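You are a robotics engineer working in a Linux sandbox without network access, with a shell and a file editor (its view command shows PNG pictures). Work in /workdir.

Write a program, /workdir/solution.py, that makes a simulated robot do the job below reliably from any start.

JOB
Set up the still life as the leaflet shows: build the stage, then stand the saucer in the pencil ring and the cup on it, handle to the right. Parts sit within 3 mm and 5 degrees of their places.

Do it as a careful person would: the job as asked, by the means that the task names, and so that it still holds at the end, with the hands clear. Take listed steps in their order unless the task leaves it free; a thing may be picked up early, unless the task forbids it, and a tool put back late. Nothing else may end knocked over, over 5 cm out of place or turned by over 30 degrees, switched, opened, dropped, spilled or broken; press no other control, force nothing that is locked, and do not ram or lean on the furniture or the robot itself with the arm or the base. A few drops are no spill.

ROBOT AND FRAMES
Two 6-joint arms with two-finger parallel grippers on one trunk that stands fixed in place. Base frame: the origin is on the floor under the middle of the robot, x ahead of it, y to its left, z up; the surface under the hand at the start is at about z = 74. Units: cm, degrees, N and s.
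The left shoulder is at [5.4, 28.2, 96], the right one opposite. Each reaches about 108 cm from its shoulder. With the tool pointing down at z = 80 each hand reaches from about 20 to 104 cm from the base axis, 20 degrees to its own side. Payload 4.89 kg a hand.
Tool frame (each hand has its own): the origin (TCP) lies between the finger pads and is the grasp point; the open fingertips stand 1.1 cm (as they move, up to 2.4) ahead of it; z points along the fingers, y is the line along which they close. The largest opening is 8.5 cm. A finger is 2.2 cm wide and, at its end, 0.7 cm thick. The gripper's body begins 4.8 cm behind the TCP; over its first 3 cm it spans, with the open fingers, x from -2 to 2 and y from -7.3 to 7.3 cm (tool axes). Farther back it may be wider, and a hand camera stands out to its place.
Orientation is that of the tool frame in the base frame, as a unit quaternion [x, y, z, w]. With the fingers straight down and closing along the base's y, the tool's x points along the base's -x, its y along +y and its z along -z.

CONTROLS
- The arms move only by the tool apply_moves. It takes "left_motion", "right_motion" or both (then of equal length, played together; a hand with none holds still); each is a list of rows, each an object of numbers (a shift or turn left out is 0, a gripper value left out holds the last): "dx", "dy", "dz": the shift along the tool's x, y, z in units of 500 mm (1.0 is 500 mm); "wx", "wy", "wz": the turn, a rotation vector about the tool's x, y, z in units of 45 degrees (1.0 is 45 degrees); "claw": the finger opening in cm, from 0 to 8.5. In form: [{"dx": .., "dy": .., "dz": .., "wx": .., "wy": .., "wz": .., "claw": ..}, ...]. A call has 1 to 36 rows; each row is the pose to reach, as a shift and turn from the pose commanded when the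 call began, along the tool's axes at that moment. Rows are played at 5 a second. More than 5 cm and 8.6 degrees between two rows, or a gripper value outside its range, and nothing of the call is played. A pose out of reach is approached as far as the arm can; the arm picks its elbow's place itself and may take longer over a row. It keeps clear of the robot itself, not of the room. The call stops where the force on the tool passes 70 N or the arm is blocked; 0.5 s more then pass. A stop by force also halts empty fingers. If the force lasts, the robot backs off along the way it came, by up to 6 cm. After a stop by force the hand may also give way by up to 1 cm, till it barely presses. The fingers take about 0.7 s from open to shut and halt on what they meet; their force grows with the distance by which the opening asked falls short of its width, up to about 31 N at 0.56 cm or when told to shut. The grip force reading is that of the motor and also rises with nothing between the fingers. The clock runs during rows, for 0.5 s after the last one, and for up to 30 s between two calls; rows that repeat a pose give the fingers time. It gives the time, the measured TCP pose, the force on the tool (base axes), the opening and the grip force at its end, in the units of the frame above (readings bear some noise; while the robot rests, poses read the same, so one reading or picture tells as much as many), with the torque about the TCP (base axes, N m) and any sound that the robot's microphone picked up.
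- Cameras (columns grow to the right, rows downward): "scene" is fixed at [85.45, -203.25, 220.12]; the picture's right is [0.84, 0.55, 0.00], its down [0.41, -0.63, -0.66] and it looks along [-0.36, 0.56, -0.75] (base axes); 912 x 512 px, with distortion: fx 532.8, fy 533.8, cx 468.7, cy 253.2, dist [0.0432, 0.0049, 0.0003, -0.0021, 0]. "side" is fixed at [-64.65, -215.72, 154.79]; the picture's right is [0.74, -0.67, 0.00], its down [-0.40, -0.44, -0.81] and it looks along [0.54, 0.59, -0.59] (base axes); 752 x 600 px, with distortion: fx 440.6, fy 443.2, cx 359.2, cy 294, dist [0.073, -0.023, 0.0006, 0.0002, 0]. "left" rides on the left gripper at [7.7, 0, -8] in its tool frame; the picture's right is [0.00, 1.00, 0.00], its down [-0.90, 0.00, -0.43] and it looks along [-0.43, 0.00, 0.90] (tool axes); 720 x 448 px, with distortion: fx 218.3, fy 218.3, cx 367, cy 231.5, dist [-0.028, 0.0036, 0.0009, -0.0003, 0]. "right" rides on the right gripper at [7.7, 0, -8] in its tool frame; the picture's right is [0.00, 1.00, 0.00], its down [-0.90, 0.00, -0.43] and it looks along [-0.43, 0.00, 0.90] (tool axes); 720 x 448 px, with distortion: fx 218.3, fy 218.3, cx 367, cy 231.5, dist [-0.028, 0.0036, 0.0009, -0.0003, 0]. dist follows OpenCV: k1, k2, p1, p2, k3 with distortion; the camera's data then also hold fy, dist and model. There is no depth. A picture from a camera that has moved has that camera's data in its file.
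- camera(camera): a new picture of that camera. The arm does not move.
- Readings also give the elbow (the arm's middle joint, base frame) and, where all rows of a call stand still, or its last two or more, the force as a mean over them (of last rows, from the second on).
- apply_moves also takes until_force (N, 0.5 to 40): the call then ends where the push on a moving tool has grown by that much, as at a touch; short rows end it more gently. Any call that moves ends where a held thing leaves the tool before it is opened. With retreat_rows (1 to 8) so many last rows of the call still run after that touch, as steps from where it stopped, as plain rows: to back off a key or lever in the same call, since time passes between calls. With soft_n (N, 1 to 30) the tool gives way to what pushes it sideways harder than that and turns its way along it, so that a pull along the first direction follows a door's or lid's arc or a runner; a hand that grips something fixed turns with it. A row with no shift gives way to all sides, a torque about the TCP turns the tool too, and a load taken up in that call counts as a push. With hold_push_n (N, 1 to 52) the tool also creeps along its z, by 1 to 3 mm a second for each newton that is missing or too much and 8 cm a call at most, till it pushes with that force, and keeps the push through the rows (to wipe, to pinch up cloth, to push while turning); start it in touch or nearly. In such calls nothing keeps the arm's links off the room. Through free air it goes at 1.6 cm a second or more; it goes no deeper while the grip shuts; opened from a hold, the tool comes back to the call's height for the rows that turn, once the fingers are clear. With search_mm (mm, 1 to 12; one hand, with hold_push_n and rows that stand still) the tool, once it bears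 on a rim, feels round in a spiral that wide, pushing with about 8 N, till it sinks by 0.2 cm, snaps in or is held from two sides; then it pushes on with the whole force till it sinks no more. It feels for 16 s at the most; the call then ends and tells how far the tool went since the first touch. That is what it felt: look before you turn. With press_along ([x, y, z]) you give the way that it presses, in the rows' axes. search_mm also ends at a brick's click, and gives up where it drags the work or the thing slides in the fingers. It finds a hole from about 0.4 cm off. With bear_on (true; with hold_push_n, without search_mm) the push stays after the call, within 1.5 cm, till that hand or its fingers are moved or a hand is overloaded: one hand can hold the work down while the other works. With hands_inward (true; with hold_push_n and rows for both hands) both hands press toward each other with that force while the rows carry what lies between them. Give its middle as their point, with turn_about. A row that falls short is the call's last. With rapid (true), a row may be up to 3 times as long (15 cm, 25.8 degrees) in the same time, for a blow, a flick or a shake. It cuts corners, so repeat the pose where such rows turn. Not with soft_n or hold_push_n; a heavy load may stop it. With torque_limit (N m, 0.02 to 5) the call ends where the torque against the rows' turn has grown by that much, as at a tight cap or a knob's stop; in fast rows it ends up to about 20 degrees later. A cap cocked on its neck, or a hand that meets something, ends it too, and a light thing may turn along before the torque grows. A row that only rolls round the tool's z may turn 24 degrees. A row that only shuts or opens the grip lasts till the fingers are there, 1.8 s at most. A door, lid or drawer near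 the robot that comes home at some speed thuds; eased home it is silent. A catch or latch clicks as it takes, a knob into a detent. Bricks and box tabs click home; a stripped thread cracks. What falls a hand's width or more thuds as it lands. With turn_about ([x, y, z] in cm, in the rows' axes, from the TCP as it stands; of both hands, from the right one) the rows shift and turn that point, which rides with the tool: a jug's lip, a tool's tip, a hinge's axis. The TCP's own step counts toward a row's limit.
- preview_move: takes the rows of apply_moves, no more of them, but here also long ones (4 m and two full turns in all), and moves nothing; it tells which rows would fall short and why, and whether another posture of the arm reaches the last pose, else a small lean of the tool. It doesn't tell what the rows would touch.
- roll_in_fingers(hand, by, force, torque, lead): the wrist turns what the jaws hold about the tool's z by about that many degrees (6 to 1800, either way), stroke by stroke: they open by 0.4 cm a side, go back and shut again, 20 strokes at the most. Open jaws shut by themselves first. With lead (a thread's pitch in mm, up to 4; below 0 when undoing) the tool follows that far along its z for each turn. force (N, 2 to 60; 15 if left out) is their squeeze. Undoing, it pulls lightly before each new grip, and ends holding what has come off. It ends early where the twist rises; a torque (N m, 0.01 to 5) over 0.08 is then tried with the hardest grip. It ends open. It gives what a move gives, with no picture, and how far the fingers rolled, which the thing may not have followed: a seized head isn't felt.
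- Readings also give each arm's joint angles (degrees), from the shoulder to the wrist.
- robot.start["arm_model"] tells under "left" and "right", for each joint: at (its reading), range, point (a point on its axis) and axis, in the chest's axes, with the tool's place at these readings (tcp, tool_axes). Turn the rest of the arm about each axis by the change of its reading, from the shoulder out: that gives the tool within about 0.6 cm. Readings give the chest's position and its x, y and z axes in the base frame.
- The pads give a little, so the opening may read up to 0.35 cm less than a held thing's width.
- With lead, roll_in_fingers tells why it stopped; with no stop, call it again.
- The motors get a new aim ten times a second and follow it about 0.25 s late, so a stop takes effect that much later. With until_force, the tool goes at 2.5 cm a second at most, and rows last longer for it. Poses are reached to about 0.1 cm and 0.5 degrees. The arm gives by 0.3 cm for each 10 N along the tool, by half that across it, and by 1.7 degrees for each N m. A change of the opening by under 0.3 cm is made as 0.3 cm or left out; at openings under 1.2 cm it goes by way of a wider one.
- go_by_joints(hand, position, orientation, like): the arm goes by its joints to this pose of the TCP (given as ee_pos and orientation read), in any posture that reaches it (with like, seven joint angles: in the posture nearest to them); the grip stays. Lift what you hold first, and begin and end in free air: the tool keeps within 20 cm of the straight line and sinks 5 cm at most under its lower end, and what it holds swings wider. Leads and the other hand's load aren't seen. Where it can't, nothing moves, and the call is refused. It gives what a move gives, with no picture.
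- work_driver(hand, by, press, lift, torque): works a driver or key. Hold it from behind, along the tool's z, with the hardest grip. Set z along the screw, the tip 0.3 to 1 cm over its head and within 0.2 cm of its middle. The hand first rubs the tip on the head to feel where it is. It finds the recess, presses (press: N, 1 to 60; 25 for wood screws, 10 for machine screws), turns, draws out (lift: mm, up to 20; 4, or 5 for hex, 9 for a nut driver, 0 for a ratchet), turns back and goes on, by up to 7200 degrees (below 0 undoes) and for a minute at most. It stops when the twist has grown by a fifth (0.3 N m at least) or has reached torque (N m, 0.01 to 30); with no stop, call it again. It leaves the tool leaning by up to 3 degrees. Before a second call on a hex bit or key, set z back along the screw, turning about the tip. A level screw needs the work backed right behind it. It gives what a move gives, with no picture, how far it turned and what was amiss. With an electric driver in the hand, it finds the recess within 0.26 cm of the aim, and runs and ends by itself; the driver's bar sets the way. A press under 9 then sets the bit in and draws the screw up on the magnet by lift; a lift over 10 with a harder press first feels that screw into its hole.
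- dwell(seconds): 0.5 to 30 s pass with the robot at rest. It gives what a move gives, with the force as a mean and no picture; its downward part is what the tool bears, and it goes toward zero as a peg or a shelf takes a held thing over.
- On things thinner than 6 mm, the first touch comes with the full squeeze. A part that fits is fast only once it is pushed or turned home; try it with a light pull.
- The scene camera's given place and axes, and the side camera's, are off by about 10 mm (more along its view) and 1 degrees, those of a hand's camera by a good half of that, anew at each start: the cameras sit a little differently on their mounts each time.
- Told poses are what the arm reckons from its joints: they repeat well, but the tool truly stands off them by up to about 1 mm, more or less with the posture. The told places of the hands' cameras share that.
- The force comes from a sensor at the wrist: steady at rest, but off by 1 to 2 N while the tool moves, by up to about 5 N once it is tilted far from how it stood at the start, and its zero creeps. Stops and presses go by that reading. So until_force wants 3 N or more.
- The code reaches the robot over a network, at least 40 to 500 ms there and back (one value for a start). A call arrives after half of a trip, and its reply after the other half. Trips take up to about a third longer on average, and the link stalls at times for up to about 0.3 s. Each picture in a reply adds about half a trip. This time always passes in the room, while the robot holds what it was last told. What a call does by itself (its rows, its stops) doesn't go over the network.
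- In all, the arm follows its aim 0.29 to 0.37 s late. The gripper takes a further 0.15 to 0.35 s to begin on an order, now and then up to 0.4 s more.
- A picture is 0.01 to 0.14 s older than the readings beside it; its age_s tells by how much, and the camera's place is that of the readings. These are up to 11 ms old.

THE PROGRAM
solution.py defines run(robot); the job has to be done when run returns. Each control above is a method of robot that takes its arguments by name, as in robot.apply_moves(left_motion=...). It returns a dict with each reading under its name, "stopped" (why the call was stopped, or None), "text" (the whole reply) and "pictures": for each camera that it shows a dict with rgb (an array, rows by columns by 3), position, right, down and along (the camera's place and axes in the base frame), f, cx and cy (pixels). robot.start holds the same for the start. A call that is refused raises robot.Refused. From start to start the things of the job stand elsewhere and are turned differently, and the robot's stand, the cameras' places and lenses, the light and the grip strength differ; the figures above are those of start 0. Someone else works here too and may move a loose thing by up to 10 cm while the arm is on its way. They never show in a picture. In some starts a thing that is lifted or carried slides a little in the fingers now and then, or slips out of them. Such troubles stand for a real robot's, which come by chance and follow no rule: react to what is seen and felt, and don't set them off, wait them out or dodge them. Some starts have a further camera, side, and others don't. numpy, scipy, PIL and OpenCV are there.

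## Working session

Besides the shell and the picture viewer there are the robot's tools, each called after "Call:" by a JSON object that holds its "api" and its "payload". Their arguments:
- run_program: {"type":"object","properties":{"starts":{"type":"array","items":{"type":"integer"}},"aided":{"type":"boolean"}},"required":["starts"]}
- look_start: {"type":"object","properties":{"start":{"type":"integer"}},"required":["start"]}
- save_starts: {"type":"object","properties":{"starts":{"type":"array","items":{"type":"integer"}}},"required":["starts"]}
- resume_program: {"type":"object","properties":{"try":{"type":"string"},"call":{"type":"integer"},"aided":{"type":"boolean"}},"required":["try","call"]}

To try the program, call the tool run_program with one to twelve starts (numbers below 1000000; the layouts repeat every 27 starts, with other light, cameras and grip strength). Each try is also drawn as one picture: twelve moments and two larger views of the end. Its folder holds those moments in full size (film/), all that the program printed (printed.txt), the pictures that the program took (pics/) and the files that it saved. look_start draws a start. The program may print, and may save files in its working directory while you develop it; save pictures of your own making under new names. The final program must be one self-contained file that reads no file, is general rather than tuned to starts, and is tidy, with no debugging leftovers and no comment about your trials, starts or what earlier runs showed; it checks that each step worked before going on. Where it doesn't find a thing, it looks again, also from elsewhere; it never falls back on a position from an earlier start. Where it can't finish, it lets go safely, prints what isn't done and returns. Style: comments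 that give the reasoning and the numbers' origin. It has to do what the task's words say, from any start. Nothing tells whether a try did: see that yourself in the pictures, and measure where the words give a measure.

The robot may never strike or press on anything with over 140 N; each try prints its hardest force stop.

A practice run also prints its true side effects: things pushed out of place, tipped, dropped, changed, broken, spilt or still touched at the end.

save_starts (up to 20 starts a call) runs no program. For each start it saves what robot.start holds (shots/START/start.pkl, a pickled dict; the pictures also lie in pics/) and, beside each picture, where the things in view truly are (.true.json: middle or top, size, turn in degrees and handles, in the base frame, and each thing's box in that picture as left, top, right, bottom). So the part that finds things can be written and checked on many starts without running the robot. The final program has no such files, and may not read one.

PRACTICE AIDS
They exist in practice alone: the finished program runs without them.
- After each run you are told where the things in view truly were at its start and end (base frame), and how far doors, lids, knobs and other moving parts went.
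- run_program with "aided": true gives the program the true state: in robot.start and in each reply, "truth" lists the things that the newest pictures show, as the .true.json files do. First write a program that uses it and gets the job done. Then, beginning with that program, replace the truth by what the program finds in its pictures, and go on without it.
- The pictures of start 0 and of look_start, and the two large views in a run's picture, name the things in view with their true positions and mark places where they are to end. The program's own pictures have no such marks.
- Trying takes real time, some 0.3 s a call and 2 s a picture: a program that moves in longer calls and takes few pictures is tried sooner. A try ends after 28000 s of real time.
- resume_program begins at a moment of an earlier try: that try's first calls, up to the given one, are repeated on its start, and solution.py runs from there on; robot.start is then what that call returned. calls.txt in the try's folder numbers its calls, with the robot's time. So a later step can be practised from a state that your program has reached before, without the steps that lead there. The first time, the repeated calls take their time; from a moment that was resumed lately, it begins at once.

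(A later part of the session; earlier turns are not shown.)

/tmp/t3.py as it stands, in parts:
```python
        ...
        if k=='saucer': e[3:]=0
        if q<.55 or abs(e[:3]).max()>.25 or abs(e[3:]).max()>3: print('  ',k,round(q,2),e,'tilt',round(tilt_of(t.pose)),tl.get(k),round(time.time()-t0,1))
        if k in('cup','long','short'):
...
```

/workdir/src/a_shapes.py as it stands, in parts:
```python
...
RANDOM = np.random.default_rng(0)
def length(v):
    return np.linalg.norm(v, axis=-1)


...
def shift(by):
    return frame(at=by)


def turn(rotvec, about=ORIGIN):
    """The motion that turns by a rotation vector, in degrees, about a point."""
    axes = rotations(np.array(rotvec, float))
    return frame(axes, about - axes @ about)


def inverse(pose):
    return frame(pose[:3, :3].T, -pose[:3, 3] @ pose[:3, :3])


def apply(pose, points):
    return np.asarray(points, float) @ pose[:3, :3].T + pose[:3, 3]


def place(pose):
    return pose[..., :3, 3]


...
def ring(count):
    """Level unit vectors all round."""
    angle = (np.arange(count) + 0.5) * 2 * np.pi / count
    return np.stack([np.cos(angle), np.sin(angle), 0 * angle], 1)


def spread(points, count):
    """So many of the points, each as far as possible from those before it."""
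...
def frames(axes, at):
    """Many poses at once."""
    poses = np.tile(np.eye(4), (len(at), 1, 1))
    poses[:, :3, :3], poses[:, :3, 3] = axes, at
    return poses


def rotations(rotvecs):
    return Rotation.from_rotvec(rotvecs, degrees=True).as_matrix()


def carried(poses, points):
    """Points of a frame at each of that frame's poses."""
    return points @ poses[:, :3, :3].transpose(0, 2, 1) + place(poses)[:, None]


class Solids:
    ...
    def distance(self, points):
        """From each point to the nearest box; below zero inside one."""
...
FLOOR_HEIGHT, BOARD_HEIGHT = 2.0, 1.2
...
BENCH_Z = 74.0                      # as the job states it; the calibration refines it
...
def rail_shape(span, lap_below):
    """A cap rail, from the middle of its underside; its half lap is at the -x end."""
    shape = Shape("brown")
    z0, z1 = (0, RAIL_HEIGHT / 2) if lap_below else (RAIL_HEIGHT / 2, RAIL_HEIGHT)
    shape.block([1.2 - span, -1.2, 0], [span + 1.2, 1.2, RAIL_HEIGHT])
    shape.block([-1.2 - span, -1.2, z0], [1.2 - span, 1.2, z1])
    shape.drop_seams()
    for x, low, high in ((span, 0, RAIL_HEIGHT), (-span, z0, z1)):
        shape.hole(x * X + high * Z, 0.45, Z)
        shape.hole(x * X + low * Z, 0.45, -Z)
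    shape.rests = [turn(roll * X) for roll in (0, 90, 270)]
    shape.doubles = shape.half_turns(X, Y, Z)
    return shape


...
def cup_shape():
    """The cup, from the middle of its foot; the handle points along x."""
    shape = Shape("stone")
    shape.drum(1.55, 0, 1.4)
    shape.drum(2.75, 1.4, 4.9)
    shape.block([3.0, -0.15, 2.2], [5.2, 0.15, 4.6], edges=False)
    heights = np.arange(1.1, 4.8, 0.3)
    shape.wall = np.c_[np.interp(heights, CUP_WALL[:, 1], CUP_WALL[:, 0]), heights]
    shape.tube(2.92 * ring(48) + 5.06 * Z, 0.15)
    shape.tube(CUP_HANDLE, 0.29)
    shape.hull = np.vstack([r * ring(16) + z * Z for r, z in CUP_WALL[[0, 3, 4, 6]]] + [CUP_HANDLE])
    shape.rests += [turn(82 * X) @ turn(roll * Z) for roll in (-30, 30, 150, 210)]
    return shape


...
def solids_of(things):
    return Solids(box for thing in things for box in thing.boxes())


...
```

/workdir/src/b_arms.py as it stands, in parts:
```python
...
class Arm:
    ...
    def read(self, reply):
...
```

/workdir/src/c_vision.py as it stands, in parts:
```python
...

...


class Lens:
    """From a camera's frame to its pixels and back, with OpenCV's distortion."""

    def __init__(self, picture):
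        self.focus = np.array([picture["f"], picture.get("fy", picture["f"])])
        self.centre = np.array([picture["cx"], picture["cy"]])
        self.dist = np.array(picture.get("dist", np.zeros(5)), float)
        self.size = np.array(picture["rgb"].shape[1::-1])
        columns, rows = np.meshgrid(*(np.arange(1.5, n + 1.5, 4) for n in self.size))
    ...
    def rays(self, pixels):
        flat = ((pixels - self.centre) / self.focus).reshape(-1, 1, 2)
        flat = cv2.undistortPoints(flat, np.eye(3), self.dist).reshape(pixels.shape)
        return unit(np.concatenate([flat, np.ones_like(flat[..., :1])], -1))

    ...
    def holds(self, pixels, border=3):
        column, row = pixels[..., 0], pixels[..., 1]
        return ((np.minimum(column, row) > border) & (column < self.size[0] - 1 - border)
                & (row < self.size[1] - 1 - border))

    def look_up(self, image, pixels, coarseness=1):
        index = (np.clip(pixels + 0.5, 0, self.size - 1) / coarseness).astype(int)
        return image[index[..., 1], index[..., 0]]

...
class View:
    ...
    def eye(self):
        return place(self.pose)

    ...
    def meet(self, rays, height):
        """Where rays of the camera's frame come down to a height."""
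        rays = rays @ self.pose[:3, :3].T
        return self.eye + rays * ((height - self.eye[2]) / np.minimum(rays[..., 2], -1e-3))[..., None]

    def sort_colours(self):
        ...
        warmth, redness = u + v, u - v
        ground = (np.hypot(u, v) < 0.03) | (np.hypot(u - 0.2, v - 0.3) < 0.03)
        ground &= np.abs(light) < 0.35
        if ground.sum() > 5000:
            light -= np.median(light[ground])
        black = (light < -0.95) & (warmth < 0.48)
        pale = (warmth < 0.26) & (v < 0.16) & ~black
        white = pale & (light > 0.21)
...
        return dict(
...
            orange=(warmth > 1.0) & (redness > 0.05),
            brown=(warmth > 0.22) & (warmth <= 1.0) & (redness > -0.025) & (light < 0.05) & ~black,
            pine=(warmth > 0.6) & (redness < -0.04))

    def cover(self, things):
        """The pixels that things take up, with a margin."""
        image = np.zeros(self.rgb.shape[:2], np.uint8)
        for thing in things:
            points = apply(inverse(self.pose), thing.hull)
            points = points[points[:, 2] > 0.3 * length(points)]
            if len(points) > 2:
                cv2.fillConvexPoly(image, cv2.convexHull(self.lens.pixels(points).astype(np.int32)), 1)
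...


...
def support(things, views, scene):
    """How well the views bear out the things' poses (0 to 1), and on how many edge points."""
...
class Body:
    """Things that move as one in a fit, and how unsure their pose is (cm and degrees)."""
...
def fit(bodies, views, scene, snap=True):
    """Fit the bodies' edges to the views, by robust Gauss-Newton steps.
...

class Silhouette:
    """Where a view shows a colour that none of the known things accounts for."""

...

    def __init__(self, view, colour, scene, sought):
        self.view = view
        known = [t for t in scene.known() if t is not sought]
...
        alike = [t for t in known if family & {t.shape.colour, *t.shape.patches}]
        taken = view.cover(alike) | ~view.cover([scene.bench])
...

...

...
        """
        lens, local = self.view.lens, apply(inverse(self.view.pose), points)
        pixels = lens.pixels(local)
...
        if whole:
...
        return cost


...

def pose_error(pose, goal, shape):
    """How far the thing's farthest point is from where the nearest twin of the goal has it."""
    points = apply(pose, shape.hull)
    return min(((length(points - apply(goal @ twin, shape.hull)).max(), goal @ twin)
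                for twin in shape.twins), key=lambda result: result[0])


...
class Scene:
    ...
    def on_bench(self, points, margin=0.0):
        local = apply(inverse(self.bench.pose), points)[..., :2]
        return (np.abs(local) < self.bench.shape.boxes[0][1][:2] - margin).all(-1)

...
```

View /tmp/v/a.png

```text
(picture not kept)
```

```bash
cd /workdir; python3 - <<'E'
s=open('src/c_vision.py').read()
a=s.index('class Silhouette'); b=s.index('def pose_error')
s=s[:a]+'''class Silhouette:
    """Where a view shows a colour that none of the known things accounts for."""

    WAYS = ring(16)[:, :2].T

    def __init__(self, view, colour, scene, sought):
        self.view = view
        known = [t for t in scene.known() if t is not sought]
        # Blurred edges of the orange panel look brown, and china is white or stone by its light.
        family = {"any", colour, dict(white="stone", stone="white", brown="orange").get(colour)}
        alike = [t for t in known if family & {t.shape.colour, *t.shape.patches}]
        taken = view.cover(alike) | ~view.cover([scene.bench])
        arms = np.isfinite(view.arm_depth).repeat(4, 0).repeat(4, 1)[:len(taken), :taken.shape[1]]
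        self.unsure = taken | arms | view.cover(t for t in known if t in scene.parts)
        # Thin streaks count only next to a solid patch, as the cup's handle is.
        mask = view.masks[colour] & ~taken
        mask &= widen(~widen(~mask, 2), 25 if colour == "stone" else 4)
        self.spots = np.argwhere(mask)[:, ::-1].astype(float)
        self.gap, self.blob = cv2.distanceTransformWithLabels((~mask).view(np.uint8), cv2.DIST_L2, 3)
        self.extents = np.full((self.blob.max() + 1, 16), -np.inf)
        rim = mask & widen(~mask, 1)
        np.maximum.at(self.extents, self.blob[rim], np.argwhere(rim)[:, ::-1] @ self.WAYS)

    def misfit(self, points, whole):
        """For each set of points: how far they lie off the colour, and it beyond them.

        A point costs 0 on the colour and 1 from 1.5 cm off, but 0.4 at most where it is hidden.
        """
        lens, local = self.view.lens, apply(inverse(self.view.pose), points)
        pixels = lens.pixels(local)
        scale = np.abs(local[..., 2]).mean(1, keepdims=True) / lens.focus[0] / 1.5
        off = np.minimum(1, lens.look_up(self.gap, pixels) * scale)
        off = np.where(lens.look_up(self.unsure, pixels), np.minimum(off, 0.4), off)
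        cost = np.where(lens.holds(pixels), off, 0.4).mean(1)
        if whole:
            centre = pixels.mean(1)
            beyond = self.extents[lens.look_up(self.blob, centre)] - (pixels @ self.WAYS).max(1)
            on_blob = lens.look_up(self.gap, centre) * scale[:, 0] < 1
            cost += on_blob * np.clip((beyond - 1) * scale, 0, 0.5).mean(1)
        return cost


def guesses(thing, views, scene, may_tilt):
    """Poses at which the thing would show its colours where the views do, the best first."""
    shape, middle = thing.shape, thing.shape.middle
    hull = spread(shape.hull, 48)
    clues = [(Silhouette(view, colour, scene, thing), points - middle)
             for colour, points in (shape.patches or {shape.colour: hull}).items() for view in views]
    ground = solids_of(t for t in scene.known() if t not in (thing, scene.backdrop))
    hull = hull[:24] - middle

    def cost(poses):
        afloat = np.abs(ground.distance(carried(poses, hull)).min(1))
        misfits = [clue.misfit(carried(poses, points), not shape.patches) for clue, points in clues]
        return np.mean(misfits, 0) + 0.06 * np.maximum(afloat - 0.1, 0) + ~scene.on_bench(place(poses))

    seeds = [np.zeros((0, 4, 4))]
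    for (clue, _), rest in itertools.product(clues[-len(views):], shape.rests):
        if len(clue.spots):
            count = 4000 // len(views) // len(shape.rests)
            height = BENCH_Z + RANDOM.choice([0, BOARD_HEIGHT], count) - apply(rest, hull)[:, 2].min()
            at = clue.view.meet(clue.view.lens.rays(RANDOM.choice(clue.spots, count)), height)
            seeds.append(frames(rotations(RANDOM.uniform(0, 360, (count, 1)) * Z) @ rest[:3, :3], at))
    poses = np.concatenate(seeds)
    if not len(poses):
        return []
    costs = cost(poses)
    # The best seeds climb on their own, in ever smaller steps; the worst of them drop out.
    lever = np.maximum(length(hull[:, None] * (1 - np.eye(3))).max(0), 2)
    for scale in 1.4 * 0.88 ** np.arange(22):
        poses = poses[np.argsort(costs)[:int(8 + 35 * scale)]]
        tries = np.repeat(poses, 24, 0)
        steps = RANDOM.normal(size=(len(tries), 6)) * scale * (RANDOM.random((len(tries), 6)) < 0.4)
        steps[::24] = 0
        turns = np.degrees(steps[:, 3:] / lever) * [may_tilt, may_tilt, 1]
        axes = tries[:, :3, :3]
        tries = frames(axes @ rotations(turns), place(tries) + (axes @ steps[:, :3, None])[..., 0])
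        table = cost(tries).reshape(-1, 24)
        poses, costs = tries[24 * np.arange(len(table)) + table.argmin(1)], table.min(1)
    return [poses[i] @ shift(-middle) for i in np.argsort(costs) if costs[i] < min(0.42, costs.min() + 0.08)]


def seek(thing, views, scene, may_tilt=True):
    """Find a thing anywhere in the views, set its pose and tell how well that is borne out."""
    tried, results = [], [(0.0, None)]
    for guess in guesses(thing, views, scene, may_tilt):
        if len(tried) < 6 and all(pose_error(guess, other, thing.shape)[0] > 1.2 for other in tried):
            for double in thing.shape.doubles:
                thing.pose = guess @ double
                tried.append(thing.pose)
                quality, = fit([Body([thing], 0.5, 0.4, 8 * may_tilt, 6)], views, scene)
                results.append((quality, thing.pose))
    quality, thing.pose = max(results, key=lambda result: result[0])
    return quality


'''+s[b:]
s=s.replace('''class Lens:''','''def widen(mask, by):
    return cv2.dilate(mask.view(np.uint8), np.ones((2 * by + 1, 2 * by + 1), np.uint8)) > 0


class Lens:''',1)
s=s.replace('return cv2.dilate(image, np.ones((7, 7), np.uint8)) > 0','return widen(image, 3)')
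a=s.index('        return dict(\n            black='); b=s.index('            orange=(')
s=s[:a]+'''        bench = (np.abs(warmth - 0.5) < 0.14) & (redness < -0.06) & (light > -0.6)
        grey = (np.abs(warmth) < 0.085) & (np.abs(redness) < 0.07) & ~white & ~black
        # Where the board's edge blurs into the bench, it has the tone of china in the shade.
        seam = widen(bench, 3) & widen(~widen(~grey, 1), 3)
        return dict(
            black=black & (u > 0.03), white=white, bench=bench, grey=grey,
            stone=white | pale & ~grey & ~seam & (warmth > 0) & (np.abs(redness) < 0.07),
'''+s[b:]
open('src/c_vision.py','w').write(s)
E
OMP_NUM_THREADS=1 python3 /tmp/t3.py 41 42 46 48 | grep -v -e post -e board &  OMP_NUM_THREADS=1 python3 /tmp/t3.py 27 28 30 35 37 38 39 40 | grep -v post; wait
```

```text
   long 0.6 [ 0.1  -0.27  0.84 -3.38 42.55  0.56] tilt 43 0 1.5
   short 0.7 [-0.04 -0.14  0.11 -4.72 -4.29 -0.02] tilt 6 0 1.5
   cup 0.41 [ -1.2   -1.18  -0.22  38.7   68.27 -94.92] tilt 68 82 1.4
   long 0.76 [-0.07 -0.12  0.1   0.01  4.72 -0.02] tilt 5 0 1.7
   short 0.44 [ -0.01  -0.19   0.55   5.16 100.55  -0.57] tilt 101 0 1.3
   cup 0.6 [-0.03 -0.12  0.26 -1.54  0.22 -0.62] tilt 2 0 1.4
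   long 0.78 [-0.1   0.06  0.14  2.64 33.44  0.1 ] tilt 34 34 1.6
   cup 0.43 [-0.03  0.13  0.28 -0.05  0.71 -1.89] tilt 1 0 1.5
   orange 0.61 [ 0.09  0.   -0.27 -0.1   1.3   0.43] tilt 1 2 0.1
   long 0.61 [ 0.08  0.03  0.05 -0.73  3.25  0.01] tilt 3 0 1.6
   cup 0.52 [  0.06  -0.02  -0.06  80.66 -27.63  35.84] tilt 83 82 1.3
27 board 0.5 [-0.06 -0.14 -0.03 -0.22]
   long 0.67 [-0.04 -0.15  0.16  5.9  33.65 -0.36] tilt 34 33 1.7
   cup 0.58 [-0.   -0.09  0.34 -0.36 -0.57 -0.11] tilt 1 0 1.5
28 board 0.5 [ 0.06 -0.08 -0.16  0.44]
   orange 0.65 [ 0.04 -0.05 -0.26 -0.1   1.61  0.48] tilt 2 2 0.1
   short 0.56 [ -0.07  -0.1    0.17 -88.03  77.17   1.74] tilt 117 0 1.4
   cup 0.43 [ -0.99   0.48  -0.72 -11.98  13.22 101.8 ] tilt 16 0 1.6
30 board 0.59 [ 0.02 -0.03 -0.12  0.15]
   cup 0.42 [ -0.01  -0.03   0.16  80.65 -21.89 -21.2 ] tilt 83 82 1.6
35 board 0.61 [ 0.   -0.06 -0.13 -0.18]
   short 0.73 [-0.03  0.02  0.05 -3.49 39.31  0.18] tilt 39 37 1.5
   cup 0.36 [  0.16   1.36  -0.53  25.82  14.58 140.64] tilt 23 0 1.5
37 board 0.5 [ 0.08 -0.08 -0.1   0.18]
   short 0.5 [  0.01  -0.03   0.11 104.07   5.4   -0.17] tilt 104 0 1.3
   cup 0.6 [-0.09  0.    0.27 -0.64 -0.36 -1.01] tilt 1 0 1.5
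38 board 0.58 [ 0.03 -0.06 -0.18  0.1 ]
   short 0.57 [  -0.16   -0.03    0.17   68.87  -24.68 -164.04] tilt 48 0 1.6
   cup 0.55 [  0.11  -0.02   0.14  82.98 -13.64  21.61] tilt 83 82 1.4
39 board 0.55 [ 0.04 -0.03 -0.17 -0.02]
   short 0.64 [  0.06  -0.09   0.12  -6.2    6.79 179.49] tilt 6 0 1.7
   cup 0.46 [ -0.02   0.04   0.13  47.27 -39.31   9.96] tilt 61 59 1.5
40 board 0.56 [ 0.01 -0.21 -0.12 -0.39]
   long 0.45 [ -16.1    59.37    1.73  122.91  -18.85 -123.76] tilt 90 0 1.8
   short 0.62 [ 16.06 -59.28  -0.31  55.3   -4.05 168.67] tilt 36 0 1.4
```

```bash
cd /workdir; python3 - <<'E'
s=open('src/c_vision.py').read()
a=s.index('    def misfit'); b=s.index('def pose_error')
s=s[:a]+'''    def misfit(self, points, whole):
        """For each set of points, the share that lies off the colour: in sight, and hidden.

        A point counts in full from 1.5 cm off. Colour that sticks out beyond the points counts
        too, if they stand for the whole thing.
        """
        lens, local = self.view.lens, apply(inverse(self.view.pose), points)
        pixels = lens.pixels(local)
        scale = np.abs(local[..., 2]).mean(1, keepdims=True) / lens.focus[0] / 1.5
        off = np.where(lens.holds(pixels), np.minimum(1, lens.look_up(self.gap, pixels) * scale), 1)
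        hidden = lens.look_up(self.unsure, pixels) | ~lens.holds(pixels)
        cost = (off * ~hidden).mean(1)
        if whole:
            centre = pixels.mean(1)
            beyond = self.extents[lens.look_up(self.blob, centre)] - (pixels @ self.WAYS).max(1)
            on_blob = lens.look_up(self.gap, centre) * scale[:, 0] < 1
            cost += on_blob * np.clip((beyond - 1) * scale, 0, 0.5).mean(1)
        return cost, (off * hidden).mean(1)


def climb(poses, cost, lever, may_tilt):
    """Improve the best of the poses by ever smaller random steps; the worst drop out."""
    costs = cost(poses)
    for scale in 1.5 * 0.84 ** np.arange(15):
        poses = poses[np.argsort(costs)[:int(5 + 14 * scale)]]
        tries = np.repeat(poses, 24, 0)
        steps = RANDOM.normal(size=(len(tries), 6)) * scale * (RANDOM.random((len(tries), 6)) < 0.5)
        steps[::24] = 0
        axes = tries[:, :3, :3]
        if may_tilt:
            turned = axes @ rotations(np.degrees(steps[:, 3:] / lever))
        else:
            turned = rotations(np.degrees(steps[:, 3:] * Z / lever.max())) @ axes
        tries = frames(turned, place(tries) + (axes @ steps[:, :3, None])[..., 0])
        table = cost(tries).reshape(-1, 24)
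        poses, costs = tries[24 * np.arange(len(table)) + table.argmin(1)], table.min(1)
    return poses[np.argsort(costs)]


def guesses(thing, views, scene, may_tilt):
    """Poses at which the thing would show its colours where the views do.

    There is one for each way in which it can lie on a level top, and one in which it may lean.
    """
    shape, middle = thing.shape, thing.shape.middle
    hull = spread(shape.hull, 48)
    clues = [(Silhouette(view, colour, scene, thing), points - middle)
             for colour, points in (shape.patches or {shape.colour: hull}).items() for view in views]
    ground = solids_of(t for t in scene.known() if t not in (thing, scene.backdrop))
    hull = hull[:24] - middle
    lever = np.maximum(length(hull[:, None] * (1 - np.eye(3))).max(0), 2)

    def cost(poses):
        afloat = np.abs(ground.distance(carried(poses, hull)).min(1))
        wrong, hidden = np.swapaxes([clue.misfit(carried(poses, points), not shape.patches)
                                     for clue, points in clues], 0, 1)
        # No view may speak against the pose, and one at least has to show the thing.
        return ((wrong + 0.05 * hidden).mean(0) + 0.6 * (wrong + hidden).min(0)
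                + 0.06 * np.maximum(afloat - 0.1, 0) + ~scene.on_bench(place(poses)))

    def seeds(rest, clue):
        count = 1500 // len(views)
        height = BENCH_Z + RANDOM.choice([0, BOARD_HEIGHT], count) - apply(rest, hull)[:, 2].min()
        at = clue.view.meet(clue.view.lens.rays(RANDOM.choice(clue.spots, count)), height)
        return frames(rotations(RANDOM.uniform(0, 360, (count, 1)) * Z) @ rest[:3, :3], at)

    telling = [clue for clue, _ in clues[-len(views):] if len(clue.spots)]
    if not telling:
        return []
    groups = [climb(np.concatenate([seeds(rest, clue) for clue in telling]), cost, lever, False)
              for rest in shape.rests]
    groups.append(climb(np.concatenate(groups), cost, lever, may_tilt))
    best = np.array([poses[0] for poses in groups])
    return list(best[cost(best) < 0.55] @ shift(-middle))


def seek(thing, views, scene, may_tilt=True):
    """Find a thing anywhere in the views, set its pose and tell how well that is borne out."""
    def fitted(pose):
        thing.pose = pose
        quality, = fit([Body([thing], 0.5, 0.4, 8 * may_tilt, 8)], views, scene)
        return quality, thing.pose

    def as_it_is(pose):
        thing.pose = pose
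        return support([thing], views, scene)[0], pose

    def best(results, count):
        return sorted(results, key=lambda result: -result[0])[:count]

    earlier = [] if thing.pose is None else [thing.pose]
    results = best(map(fitted, earlier + guesses(thing, views, scene, may_tilt)), 2)
    doubles = [as_it_is(pose @ double) for _, pose in results for double in thing.shape.doubles]
    results += [fitted(pose) for _, pose in best(doubles, 4)] + [(0.0, None)]
    (quality, thing.pose), = best(results, 1)
    return quality


'''+s[b:]
open('src/c_vision.py','w').write(s)
s=open('src/a_shapes.py').read()
s=s.replace("for roll in (0, 90, 270)]","for roll in (0, 35, 90)]   # flat, on the board's edge, on its side")
s=s.replace('''    shape.rests += [turn(82 * X) @ turn(roll * Z) for roll in (-30, 30, 150, 210)]
''','''    # On its side it rolls until the handle touches the ground.
    shape.rests += [turn(tilt * X) @ turn(roll * Z) for tilt in (60, 82) for roll in (-30, 210)]
    shape.doubles = [turn(yaw * Z) for yaw in range(0, 360, 8)]
''')
open('src/a_shapes.py','w').write(s)
E
sed -i "s/print('  ',k,round(q,2),e,'tilt'/print('  ',k,round(q,2),e,round(t.pose[2,0],2),'tilt'/" /tmp/t3.py
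OMP_NUM_THREADS=1 python3 /tmp/t3.py 39 40 41 42 46 48 | grep -v -e post -e orange >/tmp/o1 &  OMP_NUM_THREADS=1 python3 /tmp/t3.py 27 28 30 35 37 38  | grep -v -e post -e orange; wait; cat /tmp/o1
```

```text
27 board 0.5 [-0.06 -0.14 -0.03 -0.22]
   long 0.68 [-0.03 -0.16  0.15  5.85 33.3  -0.36] -0.0 tilt 34 33 1.9
   cup 0.58 [-0.01 -0.09  0.37 -0.39 -0.64 -0.18] 0.01 tilt 1 0 3.6
28 board 0.5 [ 0.06 -0.08 -0.16  0.44]
   cup 0.6 [ 0.03  0.02  0.26 -0.72 -0.26  0.35] 0.01 tilt 1 0 3.9
30 board 0.59 [ 0.02 -0.03 -0.12  0.16]
   short 0.69 [-0.06  0.03  0.05  2.56  4.66 -0.42] -0.0 tilt 5 0 2.0
   cup 0.42 [ -0.02  -0.05   0.1   80.95 -22.33 -21.01] -0.5 tilt 83 82 3.8
35 board 0.6 [ 0.   -0.06 -0.13 -0.18]
   short 0.73 [-0.04  0.01  0.05 -3.34 38.32  0.31] -0.0 tilt 38 37 2.1
37 board 0.5 [ 0.08 -0.08 -0.09  0.18]
   cup 0.6 [-0.09  0.01  0.28 -0.6  -0.41 -0.98] 0.0 tilt 1 0 3.7
38 board 0.56 [ 0.03 -0.06 -0.18  0.11]
   cup 0.55 [  0.12  -0.06   0.07  82.08 -14.32  21.51] -0.51 tilt 83 82 3.8
39 board 0.55 [ 0.04 -0.03 -0.17 -0.02]
   short 0.66 [  0.07  -0.11   0.15 -12.28  13.06 179.02] 0.01 tilt 11 0 1.9
   cup 0.47 [ -0.04  -0.01   0.05  47.86 -38.65   8.7 ] -0.37 tilt 61 59 3.6
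40 board 0.56 [ 0.01 -0.21 -0.12 -0.39]
   long 0.64 [-0.02 -0.08  0.71  3.83 34.92  0.49] 0.01 tilt 35 0 2.1
   short 0.73 [  -0.11   -0.19    0.1    -5.69    0.33 -179.64] -0.0 tilt 4 0 1.7
41 board 0.53 [-0.04 -0.09 -0.12 -0.21]
   short 0.71 [-0.03 -0.15  0.11 -6.12 -5.37 -0.04] 0.02 tilt 8 0 1.9
   cup 0.49 [  0.05  -0.09   0.16  79.93  26.17 -16.25] -0.41 tilt 84 82 3.7
42 board 0.53 [ 0.01 -0.09 -0.12  0.03]
   long 0.76 [-0.07 -0.12  0.09  0.    4.34 -0.02] -0.0 tilt 4 0 2.0
   short 0.63 [ -0.13  -0.03   0.05  11.88  -1.01 179.42] -0.0 tilt 8 0 2.0
   cup 0.6 [-0.03 -0.12  0.26 -1.57  0.23 -0.76] 0.01 tilt 2 0 4.1
46 board 0.56 [-0.01 -0.02 -0.11 -0.14]
   long 0.79 [-0.1   0.06  0.14  2.65 32.81  0.12] 0.0 tilt 33 34 2.3
   cup 0.42 [-0.09  0.17  0.31  1.71  2.05 -1.61] 0.01 tilt 3 0 3.5
48 board 0.54 [ 0.11 -0.06 -0.19  0.33]
   cup 0.52 [  0.06  -0.    -0.06  81.39 -27.63  35.79] 0.78 tilt 84 82 3.6
```

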